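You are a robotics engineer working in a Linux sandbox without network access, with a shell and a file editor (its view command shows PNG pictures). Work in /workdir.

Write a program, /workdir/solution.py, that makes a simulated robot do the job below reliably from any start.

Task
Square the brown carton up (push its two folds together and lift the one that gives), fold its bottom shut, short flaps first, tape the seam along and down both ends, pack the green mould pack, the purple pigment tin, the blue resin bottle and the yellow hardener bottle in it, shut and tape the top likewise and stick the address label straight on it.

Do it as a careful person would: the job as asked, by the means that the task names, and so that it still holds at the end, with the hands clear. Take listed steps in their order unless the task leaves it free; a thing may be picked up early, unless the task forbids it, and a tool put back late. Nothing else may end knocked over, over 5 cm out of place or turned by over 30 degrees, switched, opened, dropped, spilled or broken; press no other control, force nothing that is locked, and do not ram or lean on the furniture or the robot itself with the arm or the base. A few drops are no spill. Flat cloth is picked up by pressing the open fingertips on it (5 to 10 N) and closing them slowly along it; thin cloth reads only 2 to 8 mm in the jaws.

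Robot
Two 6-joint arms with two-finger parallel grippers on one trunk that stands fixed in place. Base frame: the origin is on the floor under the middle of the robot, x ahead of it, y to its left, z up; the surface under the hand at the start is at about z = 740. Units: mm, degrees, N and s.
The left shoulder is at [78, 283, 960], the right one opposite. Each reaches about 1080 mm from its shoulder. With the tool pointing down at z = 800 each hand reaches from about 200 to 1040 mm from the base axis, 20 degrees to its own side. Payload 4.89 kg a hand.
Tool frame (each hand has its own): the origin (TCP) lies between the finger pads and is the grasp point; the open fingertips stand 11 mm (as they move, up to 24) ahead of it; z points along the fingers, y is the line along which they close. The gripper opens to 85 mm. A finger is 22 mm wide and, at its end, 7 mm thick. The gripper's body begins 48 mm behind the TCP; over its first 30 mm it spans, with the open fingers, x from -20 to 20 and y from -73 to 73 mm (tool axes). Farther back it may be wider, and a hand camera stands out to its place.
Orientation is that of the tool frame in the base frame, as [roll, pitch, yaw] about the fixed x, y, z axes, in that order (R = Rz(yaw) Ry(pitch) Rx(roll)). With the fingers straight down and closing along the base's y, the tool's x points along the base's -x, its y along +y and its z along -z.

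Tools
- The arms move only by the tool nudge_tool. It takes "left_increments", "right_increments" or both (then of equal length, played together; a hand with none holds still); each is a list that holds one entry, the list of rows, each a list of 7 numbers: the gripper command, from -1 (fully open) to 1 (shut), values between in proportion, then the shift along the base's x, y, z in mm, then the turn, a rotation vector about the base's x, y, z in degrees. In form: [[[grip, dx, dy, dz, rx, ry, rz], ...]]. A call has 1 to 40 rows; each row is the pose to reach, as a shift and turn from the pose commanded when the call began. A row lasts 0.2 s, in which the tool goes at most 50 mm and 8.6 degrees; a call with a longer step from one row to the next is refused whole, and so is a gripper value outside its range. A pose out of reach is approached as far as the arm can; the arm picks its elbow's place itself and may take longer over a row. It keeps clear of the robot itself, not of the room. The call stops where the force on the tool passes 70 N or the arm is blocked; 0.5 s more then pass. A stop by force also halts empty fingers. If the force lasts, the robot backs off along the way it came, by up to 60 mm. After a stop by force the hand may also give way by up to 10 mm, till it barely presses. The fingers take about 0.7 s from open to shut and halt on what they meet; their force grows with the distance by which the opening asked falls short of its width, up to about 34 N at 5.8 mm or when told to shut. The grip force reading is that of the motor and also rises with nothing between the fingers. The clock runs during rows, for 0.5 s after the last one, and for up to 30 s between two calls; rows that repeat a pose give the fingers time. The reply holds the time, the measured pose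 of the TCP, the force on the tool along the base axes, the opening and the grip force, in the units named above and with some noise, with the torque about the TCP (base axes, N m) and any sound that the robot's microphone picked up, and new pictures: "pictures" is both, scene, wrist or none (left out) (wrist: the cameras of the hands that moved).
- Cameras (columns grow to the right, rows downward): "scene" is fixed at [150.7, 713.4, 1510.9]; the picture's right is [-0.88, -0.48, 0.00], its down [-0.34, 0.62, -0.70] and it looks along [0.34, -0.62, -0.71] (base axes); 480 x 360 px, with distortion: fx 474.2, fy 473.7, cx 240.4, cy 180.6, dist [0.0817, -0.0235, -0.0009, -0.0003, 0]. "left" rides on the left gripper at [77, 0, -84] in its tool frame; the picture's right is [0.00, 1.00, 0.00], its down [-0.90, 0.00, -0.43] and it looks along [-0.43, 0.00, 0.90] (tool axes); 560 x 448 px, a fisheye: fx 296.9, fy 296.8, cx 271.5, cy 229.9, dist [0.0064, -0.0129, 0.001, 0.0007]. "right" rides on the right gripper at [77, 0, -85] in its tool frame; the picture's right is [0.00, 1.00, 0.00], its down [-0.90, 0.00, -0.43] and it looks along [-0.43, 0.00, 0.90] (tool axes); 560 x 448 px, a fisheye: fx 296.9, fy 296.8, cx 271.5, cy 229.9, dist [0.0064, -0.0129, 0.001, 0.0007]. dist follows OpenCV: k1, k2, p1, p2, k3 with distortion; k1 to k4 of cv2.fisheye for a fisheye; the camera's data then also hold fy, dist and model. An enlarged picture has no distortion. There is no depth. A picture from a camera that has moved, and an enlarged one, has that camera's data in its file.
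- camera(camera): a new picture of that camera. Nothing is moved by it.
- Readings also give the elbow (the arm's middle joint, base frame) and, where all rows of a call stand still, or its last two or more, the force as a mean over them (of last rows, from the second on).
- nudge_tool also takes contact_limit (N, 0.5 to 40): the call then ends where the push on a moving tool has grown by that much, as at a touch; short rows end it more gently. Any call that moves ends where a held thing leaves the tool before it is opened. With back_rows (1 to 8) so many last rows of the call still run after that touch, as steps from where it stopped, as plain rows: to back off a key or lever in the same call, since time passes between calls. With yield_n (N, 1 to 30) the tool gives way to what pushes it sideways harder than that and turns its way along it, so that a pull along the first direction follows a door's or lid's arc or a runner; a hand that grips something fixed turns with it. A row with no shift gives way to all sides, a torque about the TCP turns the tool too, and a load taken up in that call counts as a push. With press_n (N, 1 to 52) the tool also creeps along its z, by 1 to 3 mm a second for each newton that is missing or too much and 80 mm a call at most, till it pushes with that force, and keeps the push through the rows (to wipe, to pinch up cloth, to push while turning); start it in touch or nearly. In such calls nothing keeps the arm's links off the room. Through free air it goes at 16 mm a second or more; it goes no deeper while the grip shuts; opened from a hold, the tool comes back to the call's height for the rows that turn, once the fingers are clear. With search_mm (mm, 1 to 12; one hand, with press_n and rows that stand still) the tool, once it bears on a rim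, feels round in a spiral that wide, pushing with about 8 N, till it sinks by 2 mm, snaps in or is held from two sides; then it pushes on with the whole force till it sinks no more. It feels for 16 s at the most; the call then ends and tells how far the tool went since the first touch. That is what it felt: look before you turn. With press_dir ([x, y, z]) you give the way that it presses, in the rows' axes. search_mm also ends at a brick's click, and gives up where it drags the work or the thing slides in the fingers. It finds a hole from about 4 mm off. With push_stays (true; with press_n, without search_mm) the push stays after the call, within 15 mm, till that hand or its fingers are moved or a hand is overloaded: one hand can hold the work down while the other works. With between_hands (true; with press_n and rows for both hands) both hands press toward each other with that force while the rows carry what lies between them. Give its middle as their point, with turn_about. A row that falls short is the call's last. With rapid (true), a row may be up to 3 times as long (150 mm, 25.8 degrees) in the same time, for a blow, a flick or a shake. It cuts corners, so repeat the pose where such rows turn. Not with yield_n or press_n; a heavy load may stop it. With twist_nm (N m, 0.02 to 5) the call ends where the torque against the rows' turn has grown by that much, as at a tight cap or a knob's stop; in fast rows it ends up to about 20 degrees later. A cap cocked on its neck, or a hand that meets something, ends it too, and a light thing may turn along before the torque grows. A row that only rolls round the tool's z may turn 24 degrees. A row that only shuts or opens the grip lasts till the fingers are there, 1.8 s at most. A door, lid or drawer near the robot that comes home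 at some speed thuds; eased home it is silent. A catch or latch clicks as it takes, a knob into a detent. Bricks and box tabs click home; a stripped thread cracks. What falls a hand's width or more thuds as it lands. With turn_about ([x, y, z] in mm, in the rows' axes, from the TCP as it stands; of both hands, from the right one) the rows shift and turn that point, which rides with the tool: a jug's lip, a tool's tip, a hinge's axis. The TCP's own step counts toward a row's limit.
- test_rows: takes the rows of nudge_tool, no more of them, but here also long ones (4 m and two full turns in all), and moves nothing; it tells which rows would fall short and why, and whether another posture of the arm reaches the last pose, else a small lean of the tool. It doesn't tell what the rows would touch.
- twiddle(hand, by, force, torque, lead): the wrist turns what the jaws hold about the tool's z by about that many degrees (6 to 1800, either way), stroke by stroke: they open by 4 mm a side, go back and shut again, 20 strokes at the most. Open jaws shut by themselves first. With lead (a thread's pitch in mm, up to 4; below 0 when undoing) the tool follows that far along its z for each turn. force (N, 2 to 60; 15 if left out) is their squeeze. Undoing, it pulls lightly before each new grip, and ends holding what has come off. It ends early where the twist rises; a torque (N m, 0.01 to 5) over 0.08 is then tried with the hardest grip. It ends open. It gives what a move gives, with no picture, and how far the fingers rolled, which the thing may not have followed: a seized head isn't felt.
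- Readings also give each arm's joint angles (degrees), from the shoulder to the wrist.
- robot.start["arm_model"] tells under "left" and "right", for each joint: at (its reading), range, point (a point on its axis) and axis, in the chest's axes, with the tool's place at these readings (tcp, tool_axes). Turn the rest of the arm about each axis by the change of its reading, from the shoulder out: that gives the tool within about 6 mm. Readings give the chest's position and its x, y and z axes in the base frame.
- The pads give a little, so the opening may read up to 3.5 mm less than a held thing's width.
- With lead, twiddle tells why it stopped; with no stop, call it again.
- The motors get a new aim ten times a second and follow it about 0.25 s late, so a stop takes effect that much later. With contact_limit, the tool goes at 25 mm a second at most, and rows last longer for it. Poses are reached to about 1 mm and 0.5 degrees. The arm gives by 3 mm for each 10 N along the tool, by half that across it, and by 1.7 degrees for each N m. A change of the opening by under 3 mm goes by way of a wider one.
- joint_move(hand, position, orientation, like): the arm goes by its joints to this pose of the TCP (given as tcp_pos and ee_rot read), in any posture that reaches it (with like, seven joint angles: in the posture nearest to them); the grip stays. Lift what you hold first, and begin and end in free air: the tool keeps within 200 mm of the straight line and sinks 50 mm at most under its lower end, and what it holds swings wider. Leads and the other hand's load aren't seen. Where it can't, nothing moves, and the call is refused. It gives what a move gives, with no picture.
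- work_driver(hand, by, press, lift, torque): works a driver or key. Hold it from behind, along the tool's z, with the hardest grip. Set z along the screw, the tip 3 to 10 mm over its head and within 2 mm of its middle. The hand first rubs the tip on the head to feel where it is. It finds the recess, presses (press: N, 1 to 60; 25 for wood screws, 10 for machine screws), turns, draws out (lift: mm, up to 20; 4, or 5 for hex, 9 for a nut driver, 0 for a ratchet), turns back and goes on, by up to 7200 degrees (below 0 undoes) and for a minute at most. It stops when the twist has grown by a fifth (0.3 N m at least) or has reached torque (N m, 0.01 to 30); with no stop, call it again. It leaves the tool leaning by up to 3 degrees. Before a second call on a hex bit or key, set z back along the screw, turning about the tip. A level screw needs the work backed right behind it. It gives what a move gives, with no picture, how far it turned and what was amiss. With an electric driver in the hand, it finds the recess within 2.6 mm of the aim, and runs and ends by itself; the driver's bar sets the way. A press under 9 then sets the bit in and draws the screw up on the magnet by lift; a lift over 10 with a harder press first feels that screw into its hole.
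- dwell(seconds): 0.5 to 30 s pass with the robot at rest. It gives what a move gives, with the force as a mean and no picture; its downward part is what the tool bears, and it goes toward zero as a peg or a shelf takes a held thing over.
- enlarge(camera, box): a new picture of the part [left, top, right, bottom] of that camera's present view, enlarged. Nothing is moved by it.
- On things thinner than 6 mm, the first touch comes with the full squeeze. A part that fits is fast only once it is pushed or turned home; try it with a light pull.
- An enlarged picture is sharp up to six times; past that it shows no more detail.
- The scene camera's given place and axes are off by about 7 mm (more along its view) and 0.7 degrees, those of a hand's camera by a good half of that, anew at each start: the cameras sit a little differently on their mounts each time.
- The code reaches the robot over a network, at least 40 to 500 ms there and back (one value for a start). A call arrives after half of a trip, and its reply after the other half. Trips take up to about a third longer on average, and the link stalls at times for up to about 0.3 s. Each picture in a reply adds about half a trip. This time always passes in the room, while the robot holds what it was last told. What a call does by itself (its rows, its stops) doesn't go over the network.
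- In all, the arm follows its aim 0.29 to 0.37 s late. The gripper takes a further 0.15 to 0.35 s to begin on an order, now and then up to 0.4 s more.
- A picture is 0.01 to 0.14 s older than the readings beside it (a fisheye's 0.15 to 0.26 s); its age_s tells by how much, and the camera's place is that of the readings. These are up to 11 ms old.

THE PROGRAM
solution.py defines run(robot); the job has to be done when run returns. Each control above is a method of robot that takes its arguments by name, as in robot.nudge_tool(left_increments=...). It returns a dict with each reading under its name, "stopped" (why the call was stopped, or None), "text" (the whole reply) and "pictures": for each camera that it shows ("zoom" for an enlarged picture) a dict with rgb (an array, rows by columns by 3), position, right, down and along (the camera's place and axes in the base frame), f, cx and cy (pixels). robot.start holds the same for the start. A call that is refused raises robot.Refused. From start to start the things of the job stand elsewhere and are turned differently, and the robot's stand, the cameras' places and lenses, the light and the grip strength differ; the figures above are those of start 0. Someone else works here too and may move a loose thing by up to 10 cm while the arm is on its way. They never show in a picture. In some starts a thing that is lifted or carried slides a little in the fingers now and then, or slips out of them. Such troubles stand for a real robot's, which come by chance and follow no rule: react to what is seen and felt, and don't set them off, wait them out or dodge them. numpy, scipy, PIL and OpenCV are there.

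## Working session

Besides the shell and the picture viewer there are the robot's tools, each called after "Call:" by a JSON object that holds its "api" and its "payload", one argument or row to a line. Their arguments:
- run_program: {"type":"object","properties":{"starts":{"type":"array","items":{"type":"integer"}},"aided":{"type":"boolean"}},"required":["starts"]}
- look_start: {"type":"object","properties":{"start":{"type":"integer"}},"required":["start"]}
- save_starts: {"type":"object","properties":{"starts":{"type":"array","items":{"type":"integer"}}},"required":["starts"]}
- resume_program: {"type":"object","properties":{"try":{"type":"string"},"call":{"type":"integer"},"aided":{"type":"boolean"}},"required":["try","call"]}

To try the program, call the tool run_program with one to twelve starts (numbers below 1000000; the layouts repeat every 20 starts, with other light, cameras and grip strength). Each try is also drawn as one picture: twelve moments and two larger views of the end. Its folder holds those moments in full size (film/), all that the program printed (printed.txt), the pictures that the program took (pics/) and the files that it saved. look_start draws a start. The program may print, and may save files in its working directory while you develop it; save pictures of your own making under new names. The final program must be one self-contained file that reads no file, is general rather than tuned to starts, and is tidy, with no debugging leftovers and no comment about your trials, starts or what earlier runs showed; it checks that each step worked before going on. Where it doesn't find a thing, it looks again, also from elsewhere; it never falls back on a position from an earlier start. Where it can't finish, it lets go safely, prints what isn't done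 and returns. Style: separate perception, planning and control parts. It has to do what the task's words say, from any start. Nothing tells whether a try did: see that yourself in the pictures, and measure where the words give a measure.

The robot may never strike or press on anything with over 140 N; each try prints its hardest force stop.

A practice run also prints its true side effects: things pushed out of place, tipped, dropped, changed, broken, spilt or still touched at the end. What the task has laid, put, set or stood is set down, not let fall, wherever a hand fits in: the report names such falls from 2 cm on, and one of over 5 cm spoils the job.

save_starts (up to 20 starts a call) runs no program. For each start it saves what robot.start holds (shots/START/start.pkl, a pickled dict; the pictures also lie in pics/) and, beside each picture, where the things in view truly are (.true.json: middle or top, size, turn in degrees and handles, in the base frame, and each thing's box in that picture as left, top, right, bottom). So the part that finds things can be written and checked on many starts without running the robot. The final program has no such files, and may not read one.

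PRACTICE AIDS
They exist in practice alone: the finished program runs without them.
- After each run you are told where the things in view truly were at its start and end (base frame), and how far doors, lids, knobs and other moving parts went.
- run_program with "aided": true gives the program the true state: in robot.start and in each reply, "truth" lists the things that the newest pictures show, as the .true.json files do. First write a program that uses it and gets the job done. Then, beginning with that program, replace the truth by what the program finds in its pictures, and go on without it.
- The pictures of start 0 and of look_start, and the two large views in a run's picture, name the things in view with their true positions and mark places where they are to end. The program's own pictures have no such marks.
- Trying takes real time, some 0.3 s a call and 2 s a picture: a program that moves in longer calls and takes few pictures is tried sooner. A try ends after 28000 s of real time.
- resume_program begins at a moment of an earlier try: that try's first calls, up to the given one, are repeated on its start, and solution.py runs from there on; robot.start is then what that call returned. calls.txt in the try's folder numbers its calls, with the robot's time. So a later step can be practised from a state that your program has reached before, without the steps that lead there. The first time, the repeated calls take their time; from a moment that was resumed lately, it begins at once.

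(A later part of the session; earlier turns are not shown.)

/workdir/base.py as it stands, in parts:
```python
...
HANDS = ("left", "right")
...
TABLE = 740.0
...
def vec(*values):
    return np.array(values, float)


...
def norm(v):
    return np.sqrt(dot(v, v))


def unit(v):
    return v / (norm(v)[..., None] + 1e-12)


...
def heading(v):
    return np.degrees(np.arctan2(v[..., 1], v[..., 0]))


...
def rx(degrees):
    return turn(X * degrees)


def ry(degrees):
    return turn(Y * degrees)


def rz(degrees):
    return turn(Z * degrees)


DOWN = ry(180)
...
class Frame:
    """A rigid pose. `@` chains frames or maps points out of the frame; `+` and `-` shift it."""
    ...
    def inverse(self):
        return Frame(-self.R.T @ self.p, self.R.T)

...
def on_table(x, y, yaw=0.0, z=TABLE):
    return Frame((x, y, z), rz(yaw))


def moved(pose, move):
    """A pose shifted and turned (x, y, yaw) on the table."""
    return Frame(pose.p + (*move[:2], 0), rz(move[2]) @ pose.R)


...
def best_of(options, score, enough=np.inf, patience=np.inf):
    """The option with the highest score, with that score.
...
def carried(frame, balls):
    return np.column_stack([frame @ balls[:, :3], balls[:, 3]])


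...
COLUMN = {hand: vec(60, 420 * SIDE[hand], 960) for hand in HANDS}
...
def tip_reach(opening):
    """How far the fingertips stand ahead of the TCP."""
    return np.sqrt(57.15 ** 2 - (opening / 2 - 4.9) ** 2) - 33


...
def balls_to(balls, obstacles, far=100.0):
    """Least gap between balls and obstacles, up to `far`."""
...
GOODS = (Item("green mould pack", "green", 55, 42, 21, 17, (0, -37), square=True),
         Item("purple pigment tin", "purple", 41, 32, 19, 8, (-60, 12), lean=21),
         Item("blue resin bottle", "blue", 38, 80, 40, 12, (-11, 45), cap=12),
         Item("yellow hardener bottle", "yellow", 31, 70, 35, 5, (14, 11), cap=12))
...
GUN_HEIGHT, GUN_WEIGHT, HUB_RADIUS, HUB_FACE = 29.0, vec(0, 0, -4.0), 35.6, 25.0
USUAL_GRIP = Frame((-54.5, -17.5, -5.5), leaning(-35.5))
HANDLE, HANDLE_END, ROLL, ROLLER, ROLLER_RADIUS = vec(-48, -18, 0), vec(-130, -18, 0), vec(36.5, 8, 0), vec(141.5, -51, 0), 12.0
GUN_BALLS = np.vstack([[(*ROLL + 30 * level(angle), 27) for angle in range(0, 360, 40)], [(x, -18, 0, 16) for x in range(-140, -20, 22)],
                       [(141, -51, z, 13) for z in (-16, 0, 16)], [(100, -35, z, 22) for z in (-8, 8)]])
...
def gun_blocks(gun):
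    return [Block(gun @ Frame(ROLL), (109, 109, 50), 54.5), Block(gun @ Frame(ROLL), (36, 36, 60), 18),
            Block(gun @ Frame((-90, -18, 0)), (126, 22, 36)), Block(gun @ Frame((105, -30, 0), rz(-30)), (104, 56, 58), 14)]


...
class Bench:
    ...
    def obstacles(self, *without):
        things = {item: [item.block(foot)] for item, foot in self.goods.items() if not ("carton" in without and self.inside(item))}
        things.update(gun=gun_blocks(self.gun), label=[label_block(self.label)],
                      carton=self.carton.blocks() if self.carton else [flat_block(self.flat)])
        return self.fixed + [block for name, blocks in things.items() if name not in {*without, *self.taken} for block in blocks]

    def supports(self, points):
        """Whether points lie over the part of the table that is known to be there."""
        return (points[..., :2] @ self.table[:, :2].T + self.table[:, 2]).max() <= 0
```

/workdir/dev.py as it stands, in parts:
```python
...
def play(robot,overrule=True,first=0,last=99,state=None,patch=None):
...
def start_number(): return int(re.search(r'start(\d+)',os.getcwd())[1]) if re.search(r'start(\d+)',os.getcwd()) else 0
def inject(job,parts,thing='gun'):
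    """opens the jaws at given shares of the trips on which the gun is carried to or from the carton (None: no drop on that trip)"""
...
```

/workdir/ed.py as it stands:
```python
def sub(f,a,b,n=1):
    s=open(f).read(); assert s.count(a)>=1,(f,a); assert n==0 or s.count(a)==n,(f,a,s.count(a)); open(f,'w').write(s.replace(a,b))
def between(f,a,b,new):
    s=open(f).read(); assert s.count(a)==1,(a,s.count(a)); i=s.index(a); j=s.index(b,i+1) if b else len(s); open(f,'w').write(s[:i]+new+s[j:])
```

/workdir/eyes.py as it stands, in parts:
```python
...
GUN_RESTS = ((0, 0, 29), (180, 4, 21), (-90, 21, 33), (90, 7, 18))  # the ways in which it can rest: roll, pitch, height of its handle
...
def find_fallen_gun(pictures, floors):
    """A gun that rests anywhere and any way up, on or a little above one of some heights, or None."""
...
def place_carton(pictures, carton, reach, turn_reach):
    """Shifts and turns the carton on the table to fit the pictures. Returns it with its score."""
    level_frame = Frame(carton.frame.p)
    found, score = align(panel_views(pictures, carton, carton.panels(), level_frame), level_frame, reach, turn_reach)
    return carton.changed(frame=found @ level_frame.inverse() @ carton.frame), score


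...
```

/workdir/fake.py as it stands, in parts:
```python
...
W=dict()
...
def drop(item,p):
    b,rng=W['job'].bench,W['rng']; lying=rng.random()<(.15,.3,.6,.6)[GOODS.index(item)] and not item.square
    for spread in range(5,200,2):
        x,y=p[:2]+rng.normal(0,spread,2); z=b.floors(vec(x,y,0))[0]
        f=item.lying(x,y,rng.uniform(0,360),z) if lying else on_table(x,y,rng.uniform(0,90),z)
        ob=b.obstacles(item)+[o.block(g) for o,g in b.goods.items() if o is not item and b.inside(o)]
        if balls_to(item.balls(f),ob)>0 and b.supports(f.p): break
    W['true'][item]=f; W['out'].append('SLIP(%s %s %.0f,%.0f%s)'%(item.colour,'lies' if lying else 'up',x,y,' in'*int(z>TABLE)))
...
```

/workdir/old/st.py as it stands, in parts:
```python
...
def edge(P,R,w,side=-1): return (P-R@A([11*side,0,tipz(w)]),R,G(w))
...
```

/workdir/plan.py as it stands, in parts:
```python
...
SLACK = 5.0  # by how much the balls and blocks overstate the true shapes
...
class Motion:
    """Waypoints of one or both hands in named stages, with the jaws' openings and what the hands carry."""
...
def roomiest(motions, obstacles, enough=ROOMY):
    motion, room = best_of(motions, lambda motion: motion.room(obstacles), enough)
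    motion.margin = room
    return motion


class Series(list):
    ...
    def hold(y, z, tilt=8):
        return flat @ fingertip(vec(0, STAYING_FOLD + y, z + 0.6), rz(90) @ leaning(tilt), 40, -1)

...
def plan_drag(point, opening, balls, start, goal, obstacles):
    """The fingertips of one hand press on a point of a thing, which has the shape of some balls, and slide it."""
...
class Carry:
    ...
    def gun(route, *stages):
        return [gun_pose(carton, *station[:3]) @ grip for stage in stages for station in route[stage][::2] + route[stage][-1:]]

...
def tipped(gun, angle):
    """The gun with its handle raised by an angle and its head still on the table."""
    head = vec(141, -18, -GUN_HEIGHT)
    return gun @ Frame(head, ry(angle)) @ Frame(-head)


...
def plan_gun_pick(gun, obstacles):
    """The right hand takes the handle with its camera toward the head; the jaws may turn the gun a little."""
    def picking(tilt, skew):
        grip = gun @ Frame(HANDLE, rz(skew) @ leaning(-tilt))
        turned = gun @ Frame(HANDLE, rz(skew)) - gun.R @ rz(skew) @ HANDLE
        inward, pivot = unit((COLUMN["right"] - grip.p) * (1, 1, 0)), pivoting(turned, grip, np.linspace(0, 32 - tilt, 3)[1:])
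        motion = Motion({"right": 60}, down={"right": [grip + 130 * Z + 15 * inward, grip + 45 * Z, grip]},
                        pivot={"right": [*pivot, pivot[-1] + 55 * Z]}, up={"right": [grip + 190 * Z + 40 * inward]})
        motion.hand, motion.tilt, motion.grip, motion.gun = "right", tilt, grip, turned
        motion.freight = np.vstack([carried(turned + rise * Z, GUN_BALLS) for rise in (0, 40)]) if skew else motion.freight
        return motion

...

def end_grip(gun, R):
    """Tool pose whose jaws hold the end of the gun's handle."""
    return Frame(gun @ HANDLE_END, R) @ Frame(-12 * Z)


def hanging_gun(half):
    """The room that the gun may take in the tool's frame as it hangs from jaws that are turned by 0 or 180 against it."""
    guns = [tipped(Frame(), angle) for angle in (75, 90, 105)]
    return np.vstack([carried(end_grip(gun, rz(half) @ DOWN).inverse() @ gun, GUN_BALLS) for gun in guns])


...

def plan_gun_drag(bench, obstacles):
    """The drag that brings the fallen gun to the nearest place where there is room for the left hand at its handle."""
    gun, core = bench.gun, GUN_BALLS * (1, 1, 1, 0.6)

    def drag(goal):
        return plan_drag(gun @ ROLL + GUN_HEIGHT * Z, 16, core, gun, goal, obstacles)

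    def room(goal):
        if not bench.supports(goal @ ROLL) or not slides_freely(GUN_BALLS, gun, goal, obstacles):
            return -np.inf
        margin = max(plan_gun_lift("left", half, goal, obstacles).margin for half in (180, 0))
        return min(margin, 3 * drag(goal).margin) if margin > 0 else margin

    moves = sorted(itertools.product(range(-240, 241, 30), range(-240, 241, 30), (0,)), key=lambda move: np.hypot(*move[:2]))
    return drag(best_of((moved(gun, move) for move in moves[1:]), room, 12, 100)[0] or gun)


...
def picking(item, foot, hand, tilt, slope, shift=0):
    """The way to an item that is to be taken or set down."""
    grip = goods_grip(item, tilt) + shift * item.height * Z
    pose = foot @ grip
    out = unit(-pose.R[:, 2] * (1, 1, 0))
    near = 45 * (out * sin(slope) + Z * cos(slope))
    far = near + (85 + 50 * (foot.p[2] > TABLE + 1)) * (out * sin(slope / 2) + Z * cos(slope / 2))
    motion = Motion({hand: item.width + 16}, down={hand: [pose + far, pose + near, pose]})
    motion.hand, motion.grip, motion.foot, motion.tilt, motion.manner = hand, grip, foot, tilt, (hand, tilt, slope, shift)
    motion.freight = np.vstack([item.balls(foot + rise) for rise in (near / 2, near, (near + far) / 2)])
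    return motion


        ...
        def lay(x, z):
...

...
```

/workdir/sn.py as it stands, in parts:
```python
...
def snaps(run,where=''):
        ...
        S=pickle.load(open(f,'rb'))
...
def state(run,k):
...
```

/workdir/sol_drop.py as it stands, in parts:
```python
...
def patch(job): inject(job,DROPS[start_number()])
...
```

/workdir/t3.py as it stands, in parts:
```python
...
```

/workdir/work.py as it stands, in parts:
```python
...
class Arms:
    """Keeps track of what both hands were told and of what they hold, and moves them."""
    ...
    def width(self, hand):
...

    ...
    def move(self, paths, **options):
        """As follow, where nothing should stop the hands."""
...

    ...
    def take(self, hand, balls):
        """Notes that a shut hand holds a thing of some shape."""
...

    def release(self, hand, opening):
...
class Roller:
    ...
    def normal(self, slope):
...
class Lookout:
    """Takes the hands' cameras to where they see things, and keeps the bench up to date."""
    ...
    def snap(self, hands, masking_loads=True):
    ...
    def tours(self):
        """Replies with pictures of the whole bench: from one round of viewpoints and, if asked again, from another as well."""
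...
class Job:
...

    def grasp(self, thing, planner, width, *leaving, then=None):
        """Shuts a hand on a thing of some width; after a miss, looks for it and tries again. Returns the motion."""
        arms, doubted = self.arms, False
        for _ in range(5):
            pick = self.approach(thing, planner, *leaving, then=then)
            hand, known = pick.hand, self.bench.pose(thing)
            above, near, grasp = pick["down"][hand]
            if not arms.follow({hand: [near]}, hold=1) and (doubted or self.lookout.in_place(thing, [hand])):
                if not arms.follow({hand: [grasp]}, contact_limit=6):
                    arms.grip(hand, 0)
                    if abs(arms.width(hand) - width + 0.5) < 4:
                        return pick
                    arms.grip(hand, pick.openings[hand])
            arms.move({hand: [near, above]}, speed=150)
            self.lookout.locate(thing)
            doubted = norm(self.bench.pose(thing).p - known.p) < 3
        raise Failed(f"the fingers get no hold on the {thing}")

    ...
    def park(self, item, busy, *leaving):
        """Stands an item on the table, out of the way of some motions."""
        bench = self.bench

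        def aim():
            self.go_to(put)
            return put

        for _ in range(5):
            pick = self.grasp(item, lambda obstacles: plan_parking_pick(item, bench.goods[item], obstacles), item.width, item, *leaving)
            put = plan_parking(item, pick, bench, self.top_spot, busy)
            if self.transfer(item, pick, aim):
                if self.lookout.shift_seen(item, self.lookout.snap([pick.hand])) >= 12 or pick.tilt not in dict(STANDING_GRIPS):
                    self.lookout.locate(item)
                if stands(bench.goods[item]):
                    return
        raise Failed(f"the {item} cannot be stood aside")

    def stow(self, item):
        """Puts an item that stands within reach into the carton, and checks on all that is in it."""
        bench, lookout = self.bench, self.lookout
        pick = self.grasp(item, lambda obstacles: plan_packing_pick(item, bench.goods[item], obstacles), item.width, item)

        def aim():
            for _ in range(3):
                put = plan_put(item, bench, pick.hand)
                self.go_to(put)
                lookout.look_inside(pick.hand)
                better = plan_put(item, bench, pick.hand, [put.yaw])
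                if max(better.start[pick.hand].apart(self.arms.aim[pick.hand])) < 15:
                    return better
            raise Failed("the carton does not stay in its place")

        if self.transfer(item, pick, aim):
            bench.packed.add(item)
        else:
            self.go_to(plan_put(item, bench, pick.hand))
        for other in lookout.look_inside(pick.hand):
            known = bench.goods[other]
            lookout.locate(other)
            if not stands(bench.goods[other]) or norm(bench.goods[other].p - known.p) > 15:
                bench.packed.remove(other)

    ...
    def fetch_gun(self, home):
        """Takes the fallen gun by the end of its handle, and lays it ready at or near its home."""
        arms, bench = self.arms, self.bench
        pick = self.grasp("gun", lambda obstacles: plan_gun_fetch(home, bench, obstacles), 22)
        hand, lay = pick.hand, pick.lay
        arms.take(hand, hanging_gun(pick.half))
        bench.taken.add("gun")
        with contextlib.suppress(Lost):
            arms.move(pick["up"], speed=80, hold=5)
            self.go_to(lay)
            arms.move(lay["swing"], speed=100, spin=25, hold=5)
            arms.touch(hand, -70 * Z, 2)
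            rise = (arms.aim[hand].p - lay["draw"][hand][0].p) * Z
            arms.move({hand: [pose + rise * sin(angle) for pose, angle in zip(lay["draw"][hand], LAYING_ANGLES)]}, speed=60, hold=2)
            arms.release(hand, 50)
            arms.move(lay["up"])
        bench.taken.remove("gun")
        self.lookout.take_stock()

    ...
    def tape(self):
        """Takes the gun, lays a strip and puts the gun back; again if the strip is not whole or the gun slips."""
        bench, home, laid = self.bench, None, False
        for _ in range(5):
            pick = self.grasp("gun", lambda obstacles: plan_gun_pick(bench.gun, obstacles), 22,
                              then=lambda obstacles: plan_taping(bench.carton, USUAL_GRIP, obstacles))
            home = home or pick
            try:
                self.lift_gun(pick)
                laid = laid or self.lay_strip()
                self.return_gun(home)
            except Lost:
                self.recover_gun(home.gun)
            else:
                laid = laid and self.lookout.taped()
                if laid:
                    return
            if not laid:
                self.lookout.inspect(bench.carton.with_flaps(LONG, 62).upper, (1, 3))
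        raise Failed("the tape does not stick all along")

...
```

View /workdir/v/a.png

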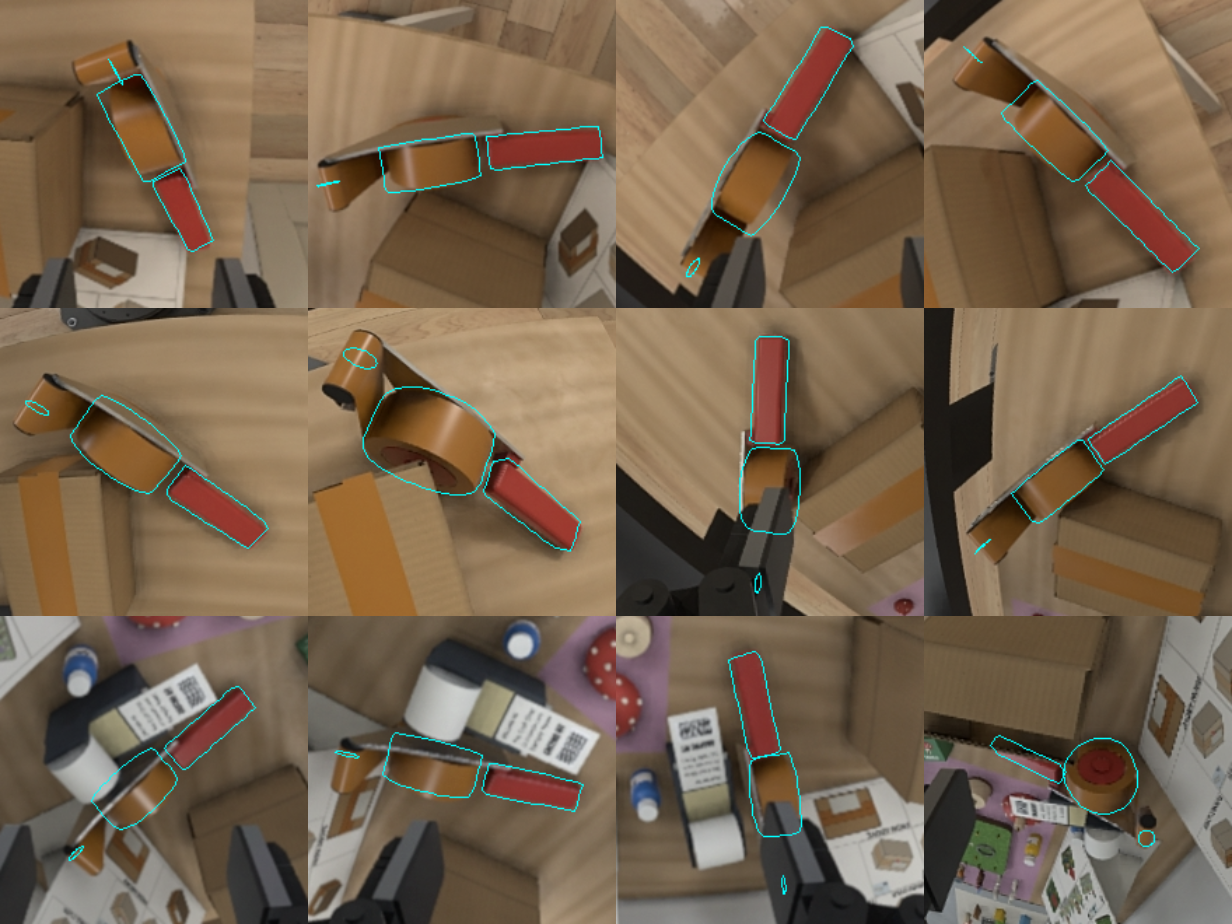

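```bash
cd /workdir && cat ed.py && cat > e1.py <<'EOF'
from ed import *
between('plan.py','def end_grip(gun, R):','def plan_gun_drag(bench, obstacles):','''def rolled(gun, angle):
    """The gun turned about its handle."""
    return gun @ Frame(HANDLE, rx(angle)) @ Frame(-HANDLE)


class EndGrip:
    """A hand's hold on the end of the fallen gun's handle, about which the gun can swing.

    The hand is turned by 0 or 180 against the gun. The jaws close across the handle as it lies: flat, or on edge."""

    def __init__(self, hand, half, gun):
        self.hand, self.turn, self.on_edge = hand, rz(half) @ DOWN, abs(gun.R[2, 1]) > abs(gun.R[2, 2])
        self.roll, self.width = (90, 36) if self.on_edge else (0, 22)
        self.opening = self.width + 28

    def pose(self, gun, R):
        return Frame(gun @ HANDLE_END, R @ self.turn) @ Frame(-12 * Z)

    def balls(self, guns):
        return np.vstack([carried(rolled(gun, -self.roll), GUN_BALLS) for gun in guns])

    @functools.cached_property
    def load(self):
        """The room that the hanging gun may take in the tool's frame."""
        guns = [tipped(Frame(), angle) for angle in (75, 90, 105)]
        return self.balls([self.pose(gun, np.eye(3)).inverse() @ gun for gun in guns])


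LAYING_ANGLES, LAYING_ROLLS = vec(75, 66, 55, 40, 25, 12, 0), vec(0, 0, 0, 12, 28, 42, 48)


def plan_gun_laying(hold, home, bench, obstacles):
    """The hanging gun is swung a little, set on its head and drawn out until it lies ready, at or near its home.

    One that is held on edge is rolled meanwhile, so far that it settles on the right side."""
    def laying(place, tilt):
        guns = [rolled(tipped(place, angle), roll) + place.R @ vec(0.4 * angle, 0.5 * roll, 0.25 * roll)
                for angle, roll in zip(LAYING_ANGLES, LAYING_ROLLS * hold.on_edge)]
        swing = [hold.pose(guns[0], place.R @ ry(-lean)) + rise * Z for lean, rise in ((0, 130), (tilt - 42, 45), (tilt, 40))]
        draw = [hold.pose(gun, gun.R @ ry(-angle - tilt)) for gun, angle in zip(guns, LAYING_ANGLES)]
        out = draw[-1] @ Frame(-40 * hold.on_edge * Z)
        motion = Motion({hold.hand: hold.opening}, swing={hold.hand: swing}, draw={hold.hand: draw}, up={hold.hand: [out, out + 130 * Z]})
        swung = [tipped(place, angle) for angle in (90, 105)]
        swung = [gun + (guns[0] @ HANDLE_END - gun @ HANDLE_END) + 45 * Z for gun in swung]
        motion.gun, motion.freight = place, np.vstack([hold.balls(swung + guns), carried(place, GUN_BALLS)])
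        return motion

    def room(motion):
        margin = motion.room(obstacles) if bench.supports(motion.gun @ [ROLL, ROLLER]) else -np.inf
        return min(margin, 2 * plan_gun_pick(motion.gun, obstacles).margin) if margin > 0 else margin

    moves = sorted(itertools.product(range(-120, 121, 30), range(-120, 121, 30), range(-45, 46, 15)), key=lambda move: np.hypot(*move[:2]) + 2 * abs(move[2]))
    motion, margin = best_of((laying(moved(home, move), tilt) for move in moves[:300] for tilt in (28, 15)), room, 12, 200)
    motion.margin = margin
    return motion


def plan_gun_lift(hold, gun, obstacles):
    """A hand takes the fallen gun by the end of its handle and lifts it until it hangs."""
    hand, closing = hold.hand, rolled(gun, hold.roll).R[:, 1]
    across, slant = rz(heading(closing) - 90), np.degrees(np.arcsin(closing[2]))

    def lifting(tilt, height):
        grip = hold.pose(gun, across @ rx(slant * (abs(slant) > 25)) @ ry(tilt))
        grip += Z * max(0, TABLE + 4 - (grip @ patch((-11, 11), (-hold.opening / 2, hold.opening / 2), tip_reach(hold.width)))[:, 2].min())
        inward = unit((COLUMN[hand] - grip.p) * (1, 1, 0))
        top = Frame(grip.p + height * Z + (height - 300) / 2 * inward, across @ hold.turn)
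        motion = Motion({hand: hold.opening}, down={hand: [grip @ Frame(-50 * Z) + 90 * Z, grip @ Frame(-50 * Z), grip]},
                        up={hand: [grip + 60 * Z, Frame(grip.p + 280 * Z, top.R), top]})
        motion.hand, motion.width, motion.hold, motion.freight = hand, hold.width, hold, carried(top, hold.load)
        return motion

    options = itertools.product((0, 15, -15, 30, -30, 45, -45), (340, 420, 500))
    return roomiest(itertools.starmap(lifting, options), obstacles + gun_blocks(gun)[:1], 12)


def plan_gun_fetch(home, bench, obstacles):
    """The lift of the fallen gun, with the motion that lays it down as its `lay`."""
    def fetching(hold):
        motion = plan_gun_lift(hold, bench.gun, obstacles)
        if motion.margin > -SLACK:
            motion.lay = plan_gun_laying(hold, home, bench, obstacles)
            motion.margin, motion.freight = min(motion.margin, motion.lay.margin), np.vstack([motion.freight, motion.lay.balls])
        return motion

    return best_of((fetching(EndGrip(hand, half, bench.gun)) for hand in HANDS for half in (180, 0)), lambda motion: motion.margin, 6)[0]


''')
sub('plan.py','''    gun, core = bench.gun, GUN_BALLS * (1, 1, 1, 0.6)

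    def drag(goal):
        return plan_drag(gun @ ROLL + GUN_HEIGHT * Z, 16, core, gun, goal, obstacles)
''','''    gun, core = bench.gun, GUN_BALLS * (1, 1, 1, 0.6)
    holds, rise = [EndGrip("left", half, gun) for half in (180, 0)], norm(gun.R[2] * (54.5, 54.5, GUN_HEIGHT))

    def drag(goal):
        return plan_drag(gun @ ROLL + rise * Z, 16, core, gun, goal, obstacles)
''')
sub('plan.py','max(plan_gun_lift("left", half, goal, obstacles).margin for half in (180, 0))','max(plan_gun_lift(hold, goal, obstacles).margin for hold in holds)')
sub('plan.py','motion.hand, motion.tilt, motion.grip, motion.gun = "right", tilt, grip, turned','motion.hand, motion.width, motion.grip, motion.gun = "right", 22, grip, turned')
sub('plan.py','''    motion.hand, motion.grip, motion.foot, motion.tilt, motion.manner = hand, grip, foot, tilt, (hand, tilt, slope, shift)
''','''    motion.hand, motion.width, motion.grip, motion.foot = hand, item.width, grip, foot
    motion.tilt, motion.manner = tilt, (hand, tilt, slope, shift)
''')
sub('work.py','''    def grasp(self, thing, planner, width, *leaving, then=None):
        """Shuts a hand on a thing of some width; after''','''    def grasp(self, thing, planner, *leaving, then=None):
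        """Shuts a hand on a thing; after''')
sub('work.py','abs(arms.width(hand) - width + 0.5)','abs(arms.width(hand) - pick.width + 0.5)')
sub('work.py','obstacles), item.width, item, *leaving)','obstacles), item, *leaving)')
sub('work.py','obstacles), item.width, item)','obstacles), item)')
sub('work.py','plan_gun_fetch(home, bench, obstacles), 22)','plan_gun_fetch(home, bench, obstacles))')
sub('work.py','plan_gun_pick(bench.gun, obstacles), 22,','plan_gun_pick(bench.gun, obstacles),')
sub('work.py','arms.take(hand, hanging_gun(pick.half))','arms.take(hand, pick.hold.load)')
sub('work.py','arms.release(hand, 50)','arms.release(hand, pick.hold.opening)')
EOF
python3 e1.py; grep -n "\.tilt" work.py plan.py | cut -c1-170; cat fake.py; cat t8.py
```

```text
def sub(f,a,b,n=1):
    s=open(f).read(); assert s.count(a)>=1,(f,a); assert n==0 or s.count(a)==n,(f,a,s.count(a)); open(f,'w').write(s.replace(a,b))
def between(f,a,b,new):
    s=open(f).read(); assert s.count(a)==1,(a,s.count(a)); i=s.index(a); j=s.index(b,i+1) if b else len(s); open(f,'w').write(s[:i]+new+s[j:])
work.py:511:                if self.lookout.shift_seen(item, self.lookout.snap([pick.hand])) >= 12 or pick.tilt not in dict(STANDING_GRIPS):
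plan.py:682:    motion.tilt, motion.manner = tilt, (hand, tilt, slope, shift)
plan.py:698:    return plan_pick(item, foot, [(item.tilt, item.tilt - 3)], obstacles)
plan.py:719:        motion = Motion({hand: item.width + 10}, down={hand: [foot @ goods_grip(item, item.tilt) for foot in feet]})
plan.py:738:    start = on_table(*here) if abs(pick.tilt) < 60 else item.lying(*here).turned(180 * (pick.tilt < 0))
plan.py:748:            return min(free, picking(item, place, pick.hand, item.tilt, 0).room(later))
"""dry run of the control code on a kinematic stand-in.  fake.py N..  (N>=20: layout N%20 with random troubles)"""
import sys,time,pickle; sys.path.insert(0,'/workdir')
import work
from work import *
from tb import true_bench,why
from scipy.spatial.transform import Rotation
W=dict()
class Robot:
    def dwell(s,seconds): s.t+=seconds; return s.last
    class Refused(Exception): pass
    def __init__(s,n):
        s.start=pickle.load(open(f'/workdir/shots/{n}/start.pkl','rb')); s.P={h:tool_pose(s.start,h) for h in HANDS}; s.w={h:85 for h in HANDS}; s.t=0; s.n=0; s.pics=0
    def nudge_tool(s,pictures=None,contact_limit=None,**k):
        s.n+=1; stop=None; job=W['job']; rng=W['rng']; cut=None
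        held=[i for i in GOODS if job.bench and i in job.bench.taken and job.arms.loads and len(job.bench.packed)<4]
        if W['fuzz'] and held and not pictures and not contact_limit and W['slips']<3 and rng.random()<.04:
            h=next(iter(job.arms.loads))
            if h+'_increments' in k: cut=rng.integers(len(k[h+'_increments'][0]))+1; stop=f'row {cut} ({h} hand): the held thing left'; W['slips']+=1
        paths={}
        for key,rows in k.items():
            h=key.split('_')[0]; rows=np.array(rows[0])[:cut]; assert 1<=len(rows)<=40
            prev=np.zeros(7)
            for r in rows:
                assert norm(r[1:4]-prev[1:4])<=50 and Frame(R=turn(r[4:])).apart(Frame(R=turn(prev[4:])))[1]<=8.6; prev=r
            paths[h]=[Frame(s.P[h].p+r[1:4],turn(r[4:])@s.P[h].R) for r in rows]
            s.P[h]=Frame(s.P[h].p+r[1:4],turn(r[4:])@s.P[h].R); s.w[h]=max((1-r[0])*42.5,0); s.pics+=bool(pictures)
        if job.bench and not pictures:
            sw={h:Sweep(h,paths.get(h,[s.P[h]]*len(rows)),max(s.w[h],22*(h in job.arms.loads)),job.arms.loads.get(h) if not contact_limit else None) for h in HANDS}
            worst=dict(ease=min(sw[h].ease().min() for h in paths),arms=arm_gap(*sw.values()),fixed=min(sw[h].gaps(job.bench.fixed).min() for h in paths))
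            for name,v in worst.items():
                if v<0 and not (name=='arms' and job.arms.loads.get('right') is HELD_LABEL_BALLS) and not (name=='fixed' and 'label' not in job.bench.taken and job.arms.loads.get('right') is HELD_LABEL_BALLS):
                    import traceback; st=[f for f in traceback.extract_stack() if f.filename.endswith('work.py') and f.name not in('follow','move','shift','grip')]
                    W['out'].append('!%s%.0f@%s:%d'%(name,v,st[-1].name,st[-1].lineno))
        if cut: drop(held[0],s.P[next(iter(job.arms.loads))].p)
        s.t+=len(rows)*.2+.8
        o={'stopped':stop or ('touch' if contact_limit==3 and len(rows)==6 else None),'text':'','heard':'snap rip','pictures':{}}
        for h in HANDS: o.update({h+'_tcp_pos':s.P[h].p,h+'_ee_rot':Rotation.from_matrix(s.P[h].R).as_euler('xyz',degrees=True),h+'_opening':s.w[h],h+'_grasp_force':30,h+'_ft_force':[0,0,12 if s.w[h]>40 else 0]})
        s.last=o; return o
def drop(item,p):
    b,rng=W['job'].bench,W['rng']; lying=rng.random()<(.15,.3,.6,.6)[GOODS.index(item)] and not item.square
    for spread in range(5,200,2):
        x,y=p[:2]+rng.normal(0,spread,2); z=b.floors(vec(x,y,0))[0]
        f=item.lying(x,y,rng.uniform(0,360),z) if lying else on_table(x,y,rng.uniform(0,90),z)
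        ob=b.obstacles(item)+[o.block(g) for o,g in b.goods.items() if o is not item and b.inside(o)]
        if balls_to(item.balls(f),ob)>0 and b.supports(f.p): break
    W['true'][item]=f; W['out'].append('SLIP(%s %s %.0f,%.0f%s)'%(item.colour,'lies' if lying else 'up',x,y,' in'*int(z>TABLE)))
def disturb(thing):
    b,rng=W['job'].bench,W['rng']
    for _ in range(50):
        f=moved(b.pose(thing),(*(rng.uniform(30,100)*level(np.float64(rng.uniform(0,360))))[:2],0))
        balls=thing.balls(f) if thing in GOODS else carried(f,GUN_BALLS) if thing=='gun' else flat_block(f).balls(4) if not b.carton else b.carton.changed(frame=f).hull().balls(4)
        if balls_to(balls,b.obstacles(thing))>10 and b.supports(balls[:,:3]):
            W['true'][thing]=f; W['out'].append('MOVED(%s %s)'%(str(thing)[:3],(f.p-b.pose(thing).p)[:2].round())); return
def require(c,m):
    if not c and ('room' in m or 'come to stand' in m or 'aside' in m): raise Failed(m)
work.require=require
def bench_of(n):
    try:
        b=pickle.load(open(f'/workdir/v/bench{n}.pkl','rb')); b.goods={it:b.goods[it.name] for it in GOODS}; b.packed=set(); return b
    except FileNotFoundError: return true_bench(n)
g0=Job.grasp; ap=Job.approach
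def go(N):
    n=N%20; r=Robot(n); b=bench_of(n); rng=np.random.default_rng(N); out=[]; fuzz=N>=20; W.update(rng=rng,fuzz=fuzz,true={},out=out,slips=0,moves=0)
    def survey(s): s.bench=b; s.arms.move({h:[p] for h,p in plan_survey(vec(0,0,0))[-1].items()}); return b
    def find(s,t,p): return None if t=='label' and s.arms.loads else W['true'].get(t) or s.bench.pose(t)
    def anywhere(s,t,p): return W['true'].pop(t,None) or s.bench.pose(t)
    Lookout.survey=survey; Lookout.refresh=lambda s,p:None; Lookout.find_anywhere=anywhere; Lookout.find=find; Lookout.snap=lambda s,h,**k:(s.arms.settle(h,pictures='wrist'),[None])[1]
    work.find_skew=lambda p,c,r:(c.changed(frame=moved(c.frame,rng.normal(0,1,3)*(3,3,1.5)*fuzz)),1); work.find_flaps=lambda p,c,w:c; work.place_carton=lambda p,c,*a:(c,1); work.find_tape=lambda p,c:[1,1,1]
    grip=Frame(USUAL_GRIP.p+rng.normal(0,1,3),leaning(-rng.uniform(32,39))) if fuzz else USUAL_GRIP
    work.find_held_label=lambda *a:Frame(); work.find_grip=lambda *a:grip; work.find_stuck_label=lambda p,pl:pl
    Arms.width=lambda s,h:s.want if s.reply[h+'_opening']<(20 if s.want==22 and h=='right' else 1) else s.reply[h+'_opening']
    def grasp(s,t,p,w,*l,**k):
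        def p2(ob): s.arms.want=w; return p(ob)
        before=s.arms.want; s.arms.want=w; W.setdefault('stack',[]).append(w); m=g0(s,t,p2,w,*l,**k); W['stack'].pop(); return m
    Job.grasp=grasp; Arms.want=85; Job.start_opening=lambda s,m:([s.arms.move(m[k]) for k in('down','squeeze','open')],6)[1]
    Roller.bear=lambda s,st,t:s.roll([st],3)
    Arms.press=lambda *a:None
    Arms.touch=lambda s,h,by,l=3:s.shift(h,unit(by)*8)
    job=W['job']=Job(r); t=time.time()
    def shift(*a):
        g=plan_shift(*a); out.append('SHIFT%s'%(g and (g.frame.p-b.carton.frame.p)[:2].round())); return g
    work.plan_shift=shift
    def approach(s,thing,planner,*a,**k):
        if fuzz and W['moves']<2 and rng.random()<(.25 if thing in GOODS else .2 if thing=='gun' or not b.carton else 0) and thing!='label' and not (thing in GOODS and b.inside(thing)): W['moves']+=1; disturb(thing)
        try: m=ap(s,thing,planner,*a,**k)
        except Failed:
            m=planner(s.bench.obstacles(thing,*b.movable())); print('   ',thing,s.bench.pose(thing).p,[why(x,s.bench.obstacles(thing,*b.movable())) for x in (m if isinstance(m,list) else [m]) if x.margin<8]); raise
        out.append('%s%.0f'%(str(thing)[:2],m.margin)); s.arms.want=thing.width if thing in GOODS else 22 if thing=='gun' else s.arms.want
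        return m
    Job.approach=approach
    try:
        for name,step in job.steps(): step(); out.append('|')
    except Failed as e:
        import traceback; out.append('FAILED %s: %s %s'%(name,e,[f.name+':%d'%f.lineno for f in traceback.extract_tb(e.__traceback__)][1:]))
    print(N,*['%.0f,%.0f,%.0f'%(*p.p[:2],p.yaw) for p in (job.bottom_spot,job.top_spot) if p],'sim %.0f calls %d cpu %.0f'%(r.t,r.n,time.time()-t),' '.join(out),flush=True); return job
if __name__=='__main__':
    for n in sys.argv[1:]: go(int(n))
from t3 import *
for s in (120,127):
    run=f'060_start{s}'; b,J=state(run,4); home=b.gun; ns=[n for r,n in snaps(run,'tours') if n>40][-6:]
    pics=[p for n in ns for p in snap(run,n)['pics']]
    b.gun=find_fallen_gun(pics,(TABLE,909)); b.carton=place_carton(pics,place_carton(pics[::3],b.carton,220,45)[0],12,4)[0]; O=b.obstacles('gun',*GOODS)
    t0=time.time(); m=plan_gun_drag(b,O); print(s,m.hand,m.margin,m.goal.p-b.gun.p,time.time()-t0); b.gun=m.goal; print('  fetch',plan_gun_fetch(home,b,O).margin)
    if s==127:
        g=find_fallen_gun(pics,(TABLE,909))
        for y in range(90,-91,-30):
            print(y,*['%4s %3.0f/%3.0f |'%('' if slides_freely(GUN_BALLS,g,moved(g,(x,y,0)),O) else 'X',*[max(plan_gun_lift(h,half,moved(g,(x,y,0)),O).margin for half in(0,180)) for h in HANDS]) for x in range(-30,-241,-30)])
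        print(balls_to(carried(g,GUN_BALLS),O))
```

```bash
cd /workdir && cat > e1.py <<'EOF'
from ed import *
between('fake.py',"    def grasp(s,t,p,w,*l,**k):","Job.start_opening=","    Arms.want=85; ")
sub('fake.py',"s.arms.want=thing.width if thing in GOODS else 22 if thing=='gun' else s.arms.want","s.arms.want=getattr(m,'width',s.arms.want)")
sub('fake.py',"(20 if s.want==22 and h=='right' else 1)","(20 if s.want==22 and (h=='right' or 'gun' in W['job'].bench.taken) else 1)")
sub('fake.py',"    Lookout.survey=survey;","""    def stock(s):
        s.arms.rise(HANDS,1100); next(s.tours())
        if 'gun' in W['true']: b.gun=W['true'].pop('gun')
        elif W.get('lay'): b.gun=moved(W.pop('lay').gun,rng.normal(0,1,3)*(8,8,3))
    Lookout.take_stock=stock
    Lookout.survey=survey;""")
sub('fake.py',"        out.append('%s%.0f'%(str(thing)[:2],m.margin));","        if hasattr(m,'lay'): W['lay']=m.lay; out.append('FETCH%s%d'%(m.hand[0],m.width))\n        if thing=='gun' and hasattr(m,'goal'): out.append('DRAG')\n        out.append('%s%.0f'%(str(thing)[:2],m.margin));")
sub('fake.py',"        paths={}\n","""        gun=N_DROP and job.bench and 'gun' in job.bench.taken and 'right' in job.arms.loads and 'right_increments' in k and not pictures and W['falls']<1 and len(k['right_increments'][0])>8 and sys._getframe(2).f_code.co_name=='<genexpr>' and rng.random()<.5
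        if gun: cut=rng.integers(len(k['right_increments'][0]))+1; stop=f'row {cut} (right hand): the held thing left'; W['falls']+=1
        paths={}
""")
sub('fake.py',"        if cut: drop(","        if gun: fall(s.P['right']@USUAL_GRIP.inverse())\n        elif cut: drop(")
sub('fake.py',"def disturb(thing):","""import os; N_DROP=os.environ.get('DROP')
def fall(g):
    b,rng=W['job'].bench,W['rng']; kind=rng.choice(3,p=(.4,.25,.35)); roll,pitch,h=GUN_RESTS[kind]
    for spread in range(30,400,2):
        f=on_table(*(g.p[:2]+rng.normal(0,spread,2)),g.yaw+rng.normal(0,70))@Frame(h*Z,ry(-pitch)@rx(roll))@Frame((90,18,0))
        if balls_to(carried(f,GUN_BALLS),b.obstacles('gun'))>0 and b.supports(f@[ROLL]): break
    W['true']['gun']=f; W['out'].append('FALL(%s %.0f,%.0f,%.0f)'%(('flat','over','edge')[kind],*f.p[:2],f.yaw))
def disturb(thing):""")
sub('fake.py',"slips=0,moves=0)","slips=0,moves=0,falls=0); W.pop('lay',0)")
EOF
python3 e1.py
cat > t8.py <<'EOF'
from t3 import *
for s,k in ((124,4),(128,12),(129,4)):
    run=f'062_start{s}'; b,J=state(run,k); home=b.gun; ns=[n for r,n in snaps(run,'take_stock')][:6]
    pics=[p for n in ns for p in snap(run,n)['pics']]
    b.gun=find_fallen_gun(pics,(TABLE,909)); b.carton=place_carton(pics,place_carton(pics[::3],b.carton,220,45)[0],12,4)[0]; O=b.obstacles('gun',*GOODS)
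    for h in HANDS:
        for half in (180,0):
            t0=time.time(); hold=EndGrip(h,half,b.gun); m=plan_gun_lift(hold,b.gun,O); l=plan_gun_laying(hold,home,b,O)
            print(s,h,half,hold.on_edge,'lift %.0f lay %.0f'%(m.margin,l.margin),(l.gun.p-home.p)[:2],'%.0f'%(l.gun.yaw-home.yaw),'home',home.p,'%.0f'%home.yaw,'%.0fs'%(time.time()-t0))
EOF
export OMP_NUM_THREADS=1; python3 t8.py & python3 fake.py 3 2>&1 | cut -c1-600; wait
```

```text
3 515,5,0 515,30,0 sim 805 calls 377 cpu 5 pu21 | ca30 ca30 ca30 ca30 ca5 | ca21 ca24 | ca21 ca45 | gu18 ca21 | ca23 ca19 | ca45 | gr29 | pu22 | bl10 | ye30 | ca26 ca45 | gu45 ca23 | la26 ca23 ca45 |
124 left 180 True lift 4 lay 13 [0. 0.] 30 home [444.52 232.32 769.  ] -4 0s
124 left 0 True lift 5 lay 15 [0. 0.] 30 home [444.52 232.32 769.  ] -4 0s
124 right 180 True lift -120 lay 4 [-90. -60.] 15 home [444.52 232.32 769.  ] -4 1s
124 right 0 True lift -120 lay 4 [-90. -60.] 15 home [444.52 232.32 769.  ] -4 1s
128 left 180 True lift 23 lay 42 [0. 0.] 30 home [457.68 394.02 769.  ] 3 0s
128 left 0 True lift 45 lay 13 [  0. -30.] 0 home [457.68 394.02 769.  ] 3 0s
128 right 180 True lift 10 lay -120 [0. 0.] 0 home [457.68 394.02 769.  ] 3 2s
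128 right 0 True lift -1000 lay -120 [0. 0.] 0 home [457.68 394.02 769.  ] 3 2s
129 left 180 True lift 14 lay 16 [-30.   0.] 30 home [410.25 335.15 769.  ] 1 0s
129 left 0 True lift 14 lay 20 [-60.   0.] 15 home [410.25 335.15 769.  ] 1 0s
129 right 180 True lift -58 lay -8 [  0. -60.] -30 home [410.25 335.15 769.  ] 1 2s
129 right 0 True lift 10 lay -20 [  0. -90.] -30 home [410.25 335.15 769.  ] 1 2s
```

```bash
cd /workdir && grep -h "  INJECTED DROP at [0-9]" runs/060_start12*/log.txt runs/062_start12*/log.txt; cat > sol_drop.py <<'EOF'
import sys; sys.path.insert(0,'/workdir')
import dev
from dev import *
DROPS={124:[None,.25],128:[None,.15],129:[.45],120:[.15]}
def patch(job): inject(job,DROPS[start_number()])
def run(robot): dev.play(robot,overrule=False,patch=patch,last=5)
EOF
export OMP_NUM_THREADS=1; (DROP=1 timeout 280 python3 fake.py 20 21 22 23 24 25 26 27 > o1.txt 2>&1 & DROP=1 timeout 280 python3 fake.py 28 29 30 31 32 33 34 35 > o2.txt 2>&1; wait); cat o1.txt o2.txt | sed -E 's/ (ca|pu|gr|bl|ye|la)-?[0-9]+//g; s/( \|)+/ |/g' | cut -c1-420
```

```text
   INJECTED DROP at 0.3 [445.4 231.2 993. ]
   INJECTED DROP at 0.55 [ 562.   197.8 1032. ]
   INJECTED DROP at 0.8 [ 689.    37.3 1239.8]
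   INJECTED DROP at 1.0 [ 646.9   36.3 1104.1]
   INJECTED DROP at 0.25 [ 253.6   65.2 1137.8]
   INJECTED DROP at 0.95 [ 675.    65.9 1090.4]
   INJECTED DROP at 0.15 [ 236.8   76.3 1077.6]
   INJECTED DROP at 0.45 [ 598.   -66.6 1114.7]
    carton [465.9  92.3 740. ] ['l lim119(j2@20/39) self272 fore122 trunk60 table13 | r lim157(j2@4/39) self342 fore114 trunk60 table66 | mutual144 | ob -18 [109. 109.  50.] ball [484. 284. 784.  21.]']
20 415,55,0 465,55,0 sim 145 calls 75 cpu 18 | MOVED(car [45. 28.]) FAILED square the carton up: there is no room for the hands at the carton ['square:582', 'approach:97', 'approach:418', 'make_room:409', 'require:65']
    carton [517.7  55.4 856. ] ['l lim228(j0@2/16) self459 fore106 trunk60 table223 | r lim31(j2@0/16) self490 fore176 trunk60 table254 | mutual34 | ob 26 [ 200. 3000. 1000.] ball [ 807.  -19. 1251.   43.]', 'l lim298(j0@0/23) self485 fore119 trunk60 table225 | r lim-13(j5@19/23) self129 fore180 trunk60 table213 | mutual19 | ob 170 clutter ball [  42. -283.  960.   52.]']
21 515,55,30 515,55,0 sim 265 calls 126 cpu 19 | gu15 FAILED tape its bottom: there is no room for the hands at the carton ['tape:795', 'lay_strip:719', 'aim_gun:709', 'approach:97', 'approach:418', 'make_room:409', 'require:65']
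    carton [462.1  60.5 856. ] []
22 465,55,0 515,55,0 sim 849 calls 409 cpu 10 MOVED(gre [-33.   5.]) | gu27 FALL(flat 552,361,85) gu13 | gu27 |
23 515,5,0 515,30,0 sim 974 calls 459 cpu 7 | MOVED(car [ 15. -27.]) | gu16 FALL(over 533,228,19) FETCHl22 gu17 gu29 | SLIP(purple up 485,-233) | gu45 |
    carton [440.8 -15.9 856. ] []
24 440,-20,-15 440,30,0 sim 917 calls 448 cpu 24 | gu13 FALL(flat 452,250,104) gu27 | SLIP(green up 426,3 in) SLIP(green up 435,-1 in) SLIP(green up 438,13 in) | gu45 |
25 515,55,0 515,55,0 sim 905 calls 422 cpu 10 MOVED(yel [  5. -46.]) MOVED(blu [-42.  41.]) | gu21 !fixed-20@lift_gun:678 !fixed-8@lift_gun:679 FALL(flat 424,202,51) FETCHl22 gu8 gu31 !fixed-17@return_gun:693 !fixed-18@return_gun:694 | gu30 !fixed-20@lift_gun:678 !fixed-8@lift_gun:679 !fixed-17@return_gun:693 !fixed-18@return_gun:694 |
    carton [417.4 -79.6 740. ] ['l lim209(j4@18/39) self445 fore129 trunk60 table13 | r lim-5(j2@4/39) self-10 fore113 trunk60 table66 | mutual144 | ob 16 clutter ball [ 428. -260.  796.    0.]']
26 490,30,0 490,30,0 sim 115 calls 58 cpu 13 | FAILED square the carton up: there is no room for the hands at the carton ['square:582', 'approach:97', 'approach:418', 'make_room:409', 'require:65']
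    carton [465.3  28.5 856. ] []
    gun [501.7 166.5 767.3] ['r lim-78(j1@7/15) self230 fore14 trunk-58 table-282 | ob -105 [197. 137. 167.] ball [440.  33. 813.  42.]']
27 465,30,0 440,30,0 sim 507 calls 255 cpu 38 SLIP(green up 241,-203) MOVED(gre [  5. -73.]) | MOVED(gun [ 35. -45.]) !fixed-8@<genexpr>:127 gu7 FALL(over 502,166,26) !fixed-8@<genexpr>:127 DRAG gu30 !fixed-8@<genexpr>:127 DRAG gu30 !fixed-8@<genexpr>:127 DRAG gu30 !fixed-8@<genexpr>:127 DRAG gu30 !fixed-8@<genexpr>:127 DRAG gu30 !fixed-8@<genexpr>:127 DRAG gu30 !fixed-8@<genexpr>:127 SHIFTNone FAILED tape its bottom
28 415,55,0 490,55,0 sim 814 calls 386 cpu 10 MOVED(blu [ 38. -37.]) | gu41 | MOVED(gun [ 65. -14.]) gu33 |
    carton [483.9  78.4 856. ] []
29 490,80,0 490,30,0 sim 308 calls 141 cpu 28 MOVED(blu [-25.  19.]) SLIP(blue up 515,33) MOVED(yel [-52.   2.]) | gu22 FALL(over 341,-621,-168) FETCHr22 gu7 FAILED tape its bottom: there is no free way for the hands ['tape:798', 'recover_gun:777', 'fetch_gun:754', 'go_to:390', 'go_to:134', 'travel:126', 'plan_trip:144']
30 515,30,0 515,30,0 sim 1010 calls 478 cpu 15 | MOVED(car [ 31. -22.]) | gu45 FALL(edge 517,228,-56) FETCHl36 gu16 gu28 | gu45 |
31 565,30,15 565,30,0 sim 933 calls 435 cpu 24 SLIP(green up 708,-201) MOVED(pur [-16.  47.]) SLIP(purple up 473,-2) MOVED(blu [51. 13.]) | gu19 FALL(flat 451,251,39) gu23 | gu26 |
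    carton [525.6  64.1 740. ] ['l lim211(j4@18/39) self420 fore129 trunk60 table13 | r lim156(j2@4/39) self342 fore113 trunk60 table66 | mutual144 | ob -15 [104.  56.  58.] ball [547. 252. 802.  19.]']
32 515,30,0 515,30,0 sim 105 calls 57 cpu 7 | FAILED square the carton up: there is no room for the hands at the carton ['square:582', 'approach:97', 'approach:418', 'make_room:409', 'require:65']
33 540,130,15 515,180,15 sim 935 calls 455 cpu 44 MOVED(pur [25. 22.]) SLIP(purple up 618,-118) | gu19 | MOVED(gre [46. 60.]) | gu19 |
    carton [487.8 106.1 856. ] []
34 490,105,0 490,80,0 sim 1269 calls 586 cpu 38 | MOVED(car [ 68. -25.]) | gu20 FALL(flat 361,-7,158) FETCHl22 gu13 FETCHl22 gu13 FETCHl22 gu13 FETCHl22 gu12 FETCHl22 gu13 MOVED(gun [-21. -46.]) gu14 | SLIP(blue lies 535,122 in) | gu20 |
    carton [560.2  60.2 740. ] ['l lim95(j2@23/39) self229 fore101 trunk60 table13 | r lim276(j0@31/39) self493 fore127 trunk60 table66 | mutual144 | ob -32 [100.  72. 136.] ball [ 654. -118.  878.   38.]']
35 515,30,0 515,30,0 sim 102 calls 47 cpu 17 MOVED(gre [-29.   9.]) | FAILED square the carton up: there is no room for the hands at the carton ['square:582', 'approach:97', 'approach:418', 'make_room:409', 'require:65']
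```

```bash
cd /workdir && cat > e1.py <<'EOF'
from ed import *
sub('fake.py',"contact_limit==3 and len(rows)==6","contact_limit==3 and (len(rows)==6 or sys._getframe(2).f_code.co_name=='drag')")
EOF
python3 e1.py; cp sol_drop.py solution.py; export OMP_NUM_THREADS=1; (DROP=1 nohup nice python3 fake.py 20 26 27 32 35 36 37 38 39 $(seq 40 79) > o1.txt 2>&1 &)
```

```text
(no output)
```

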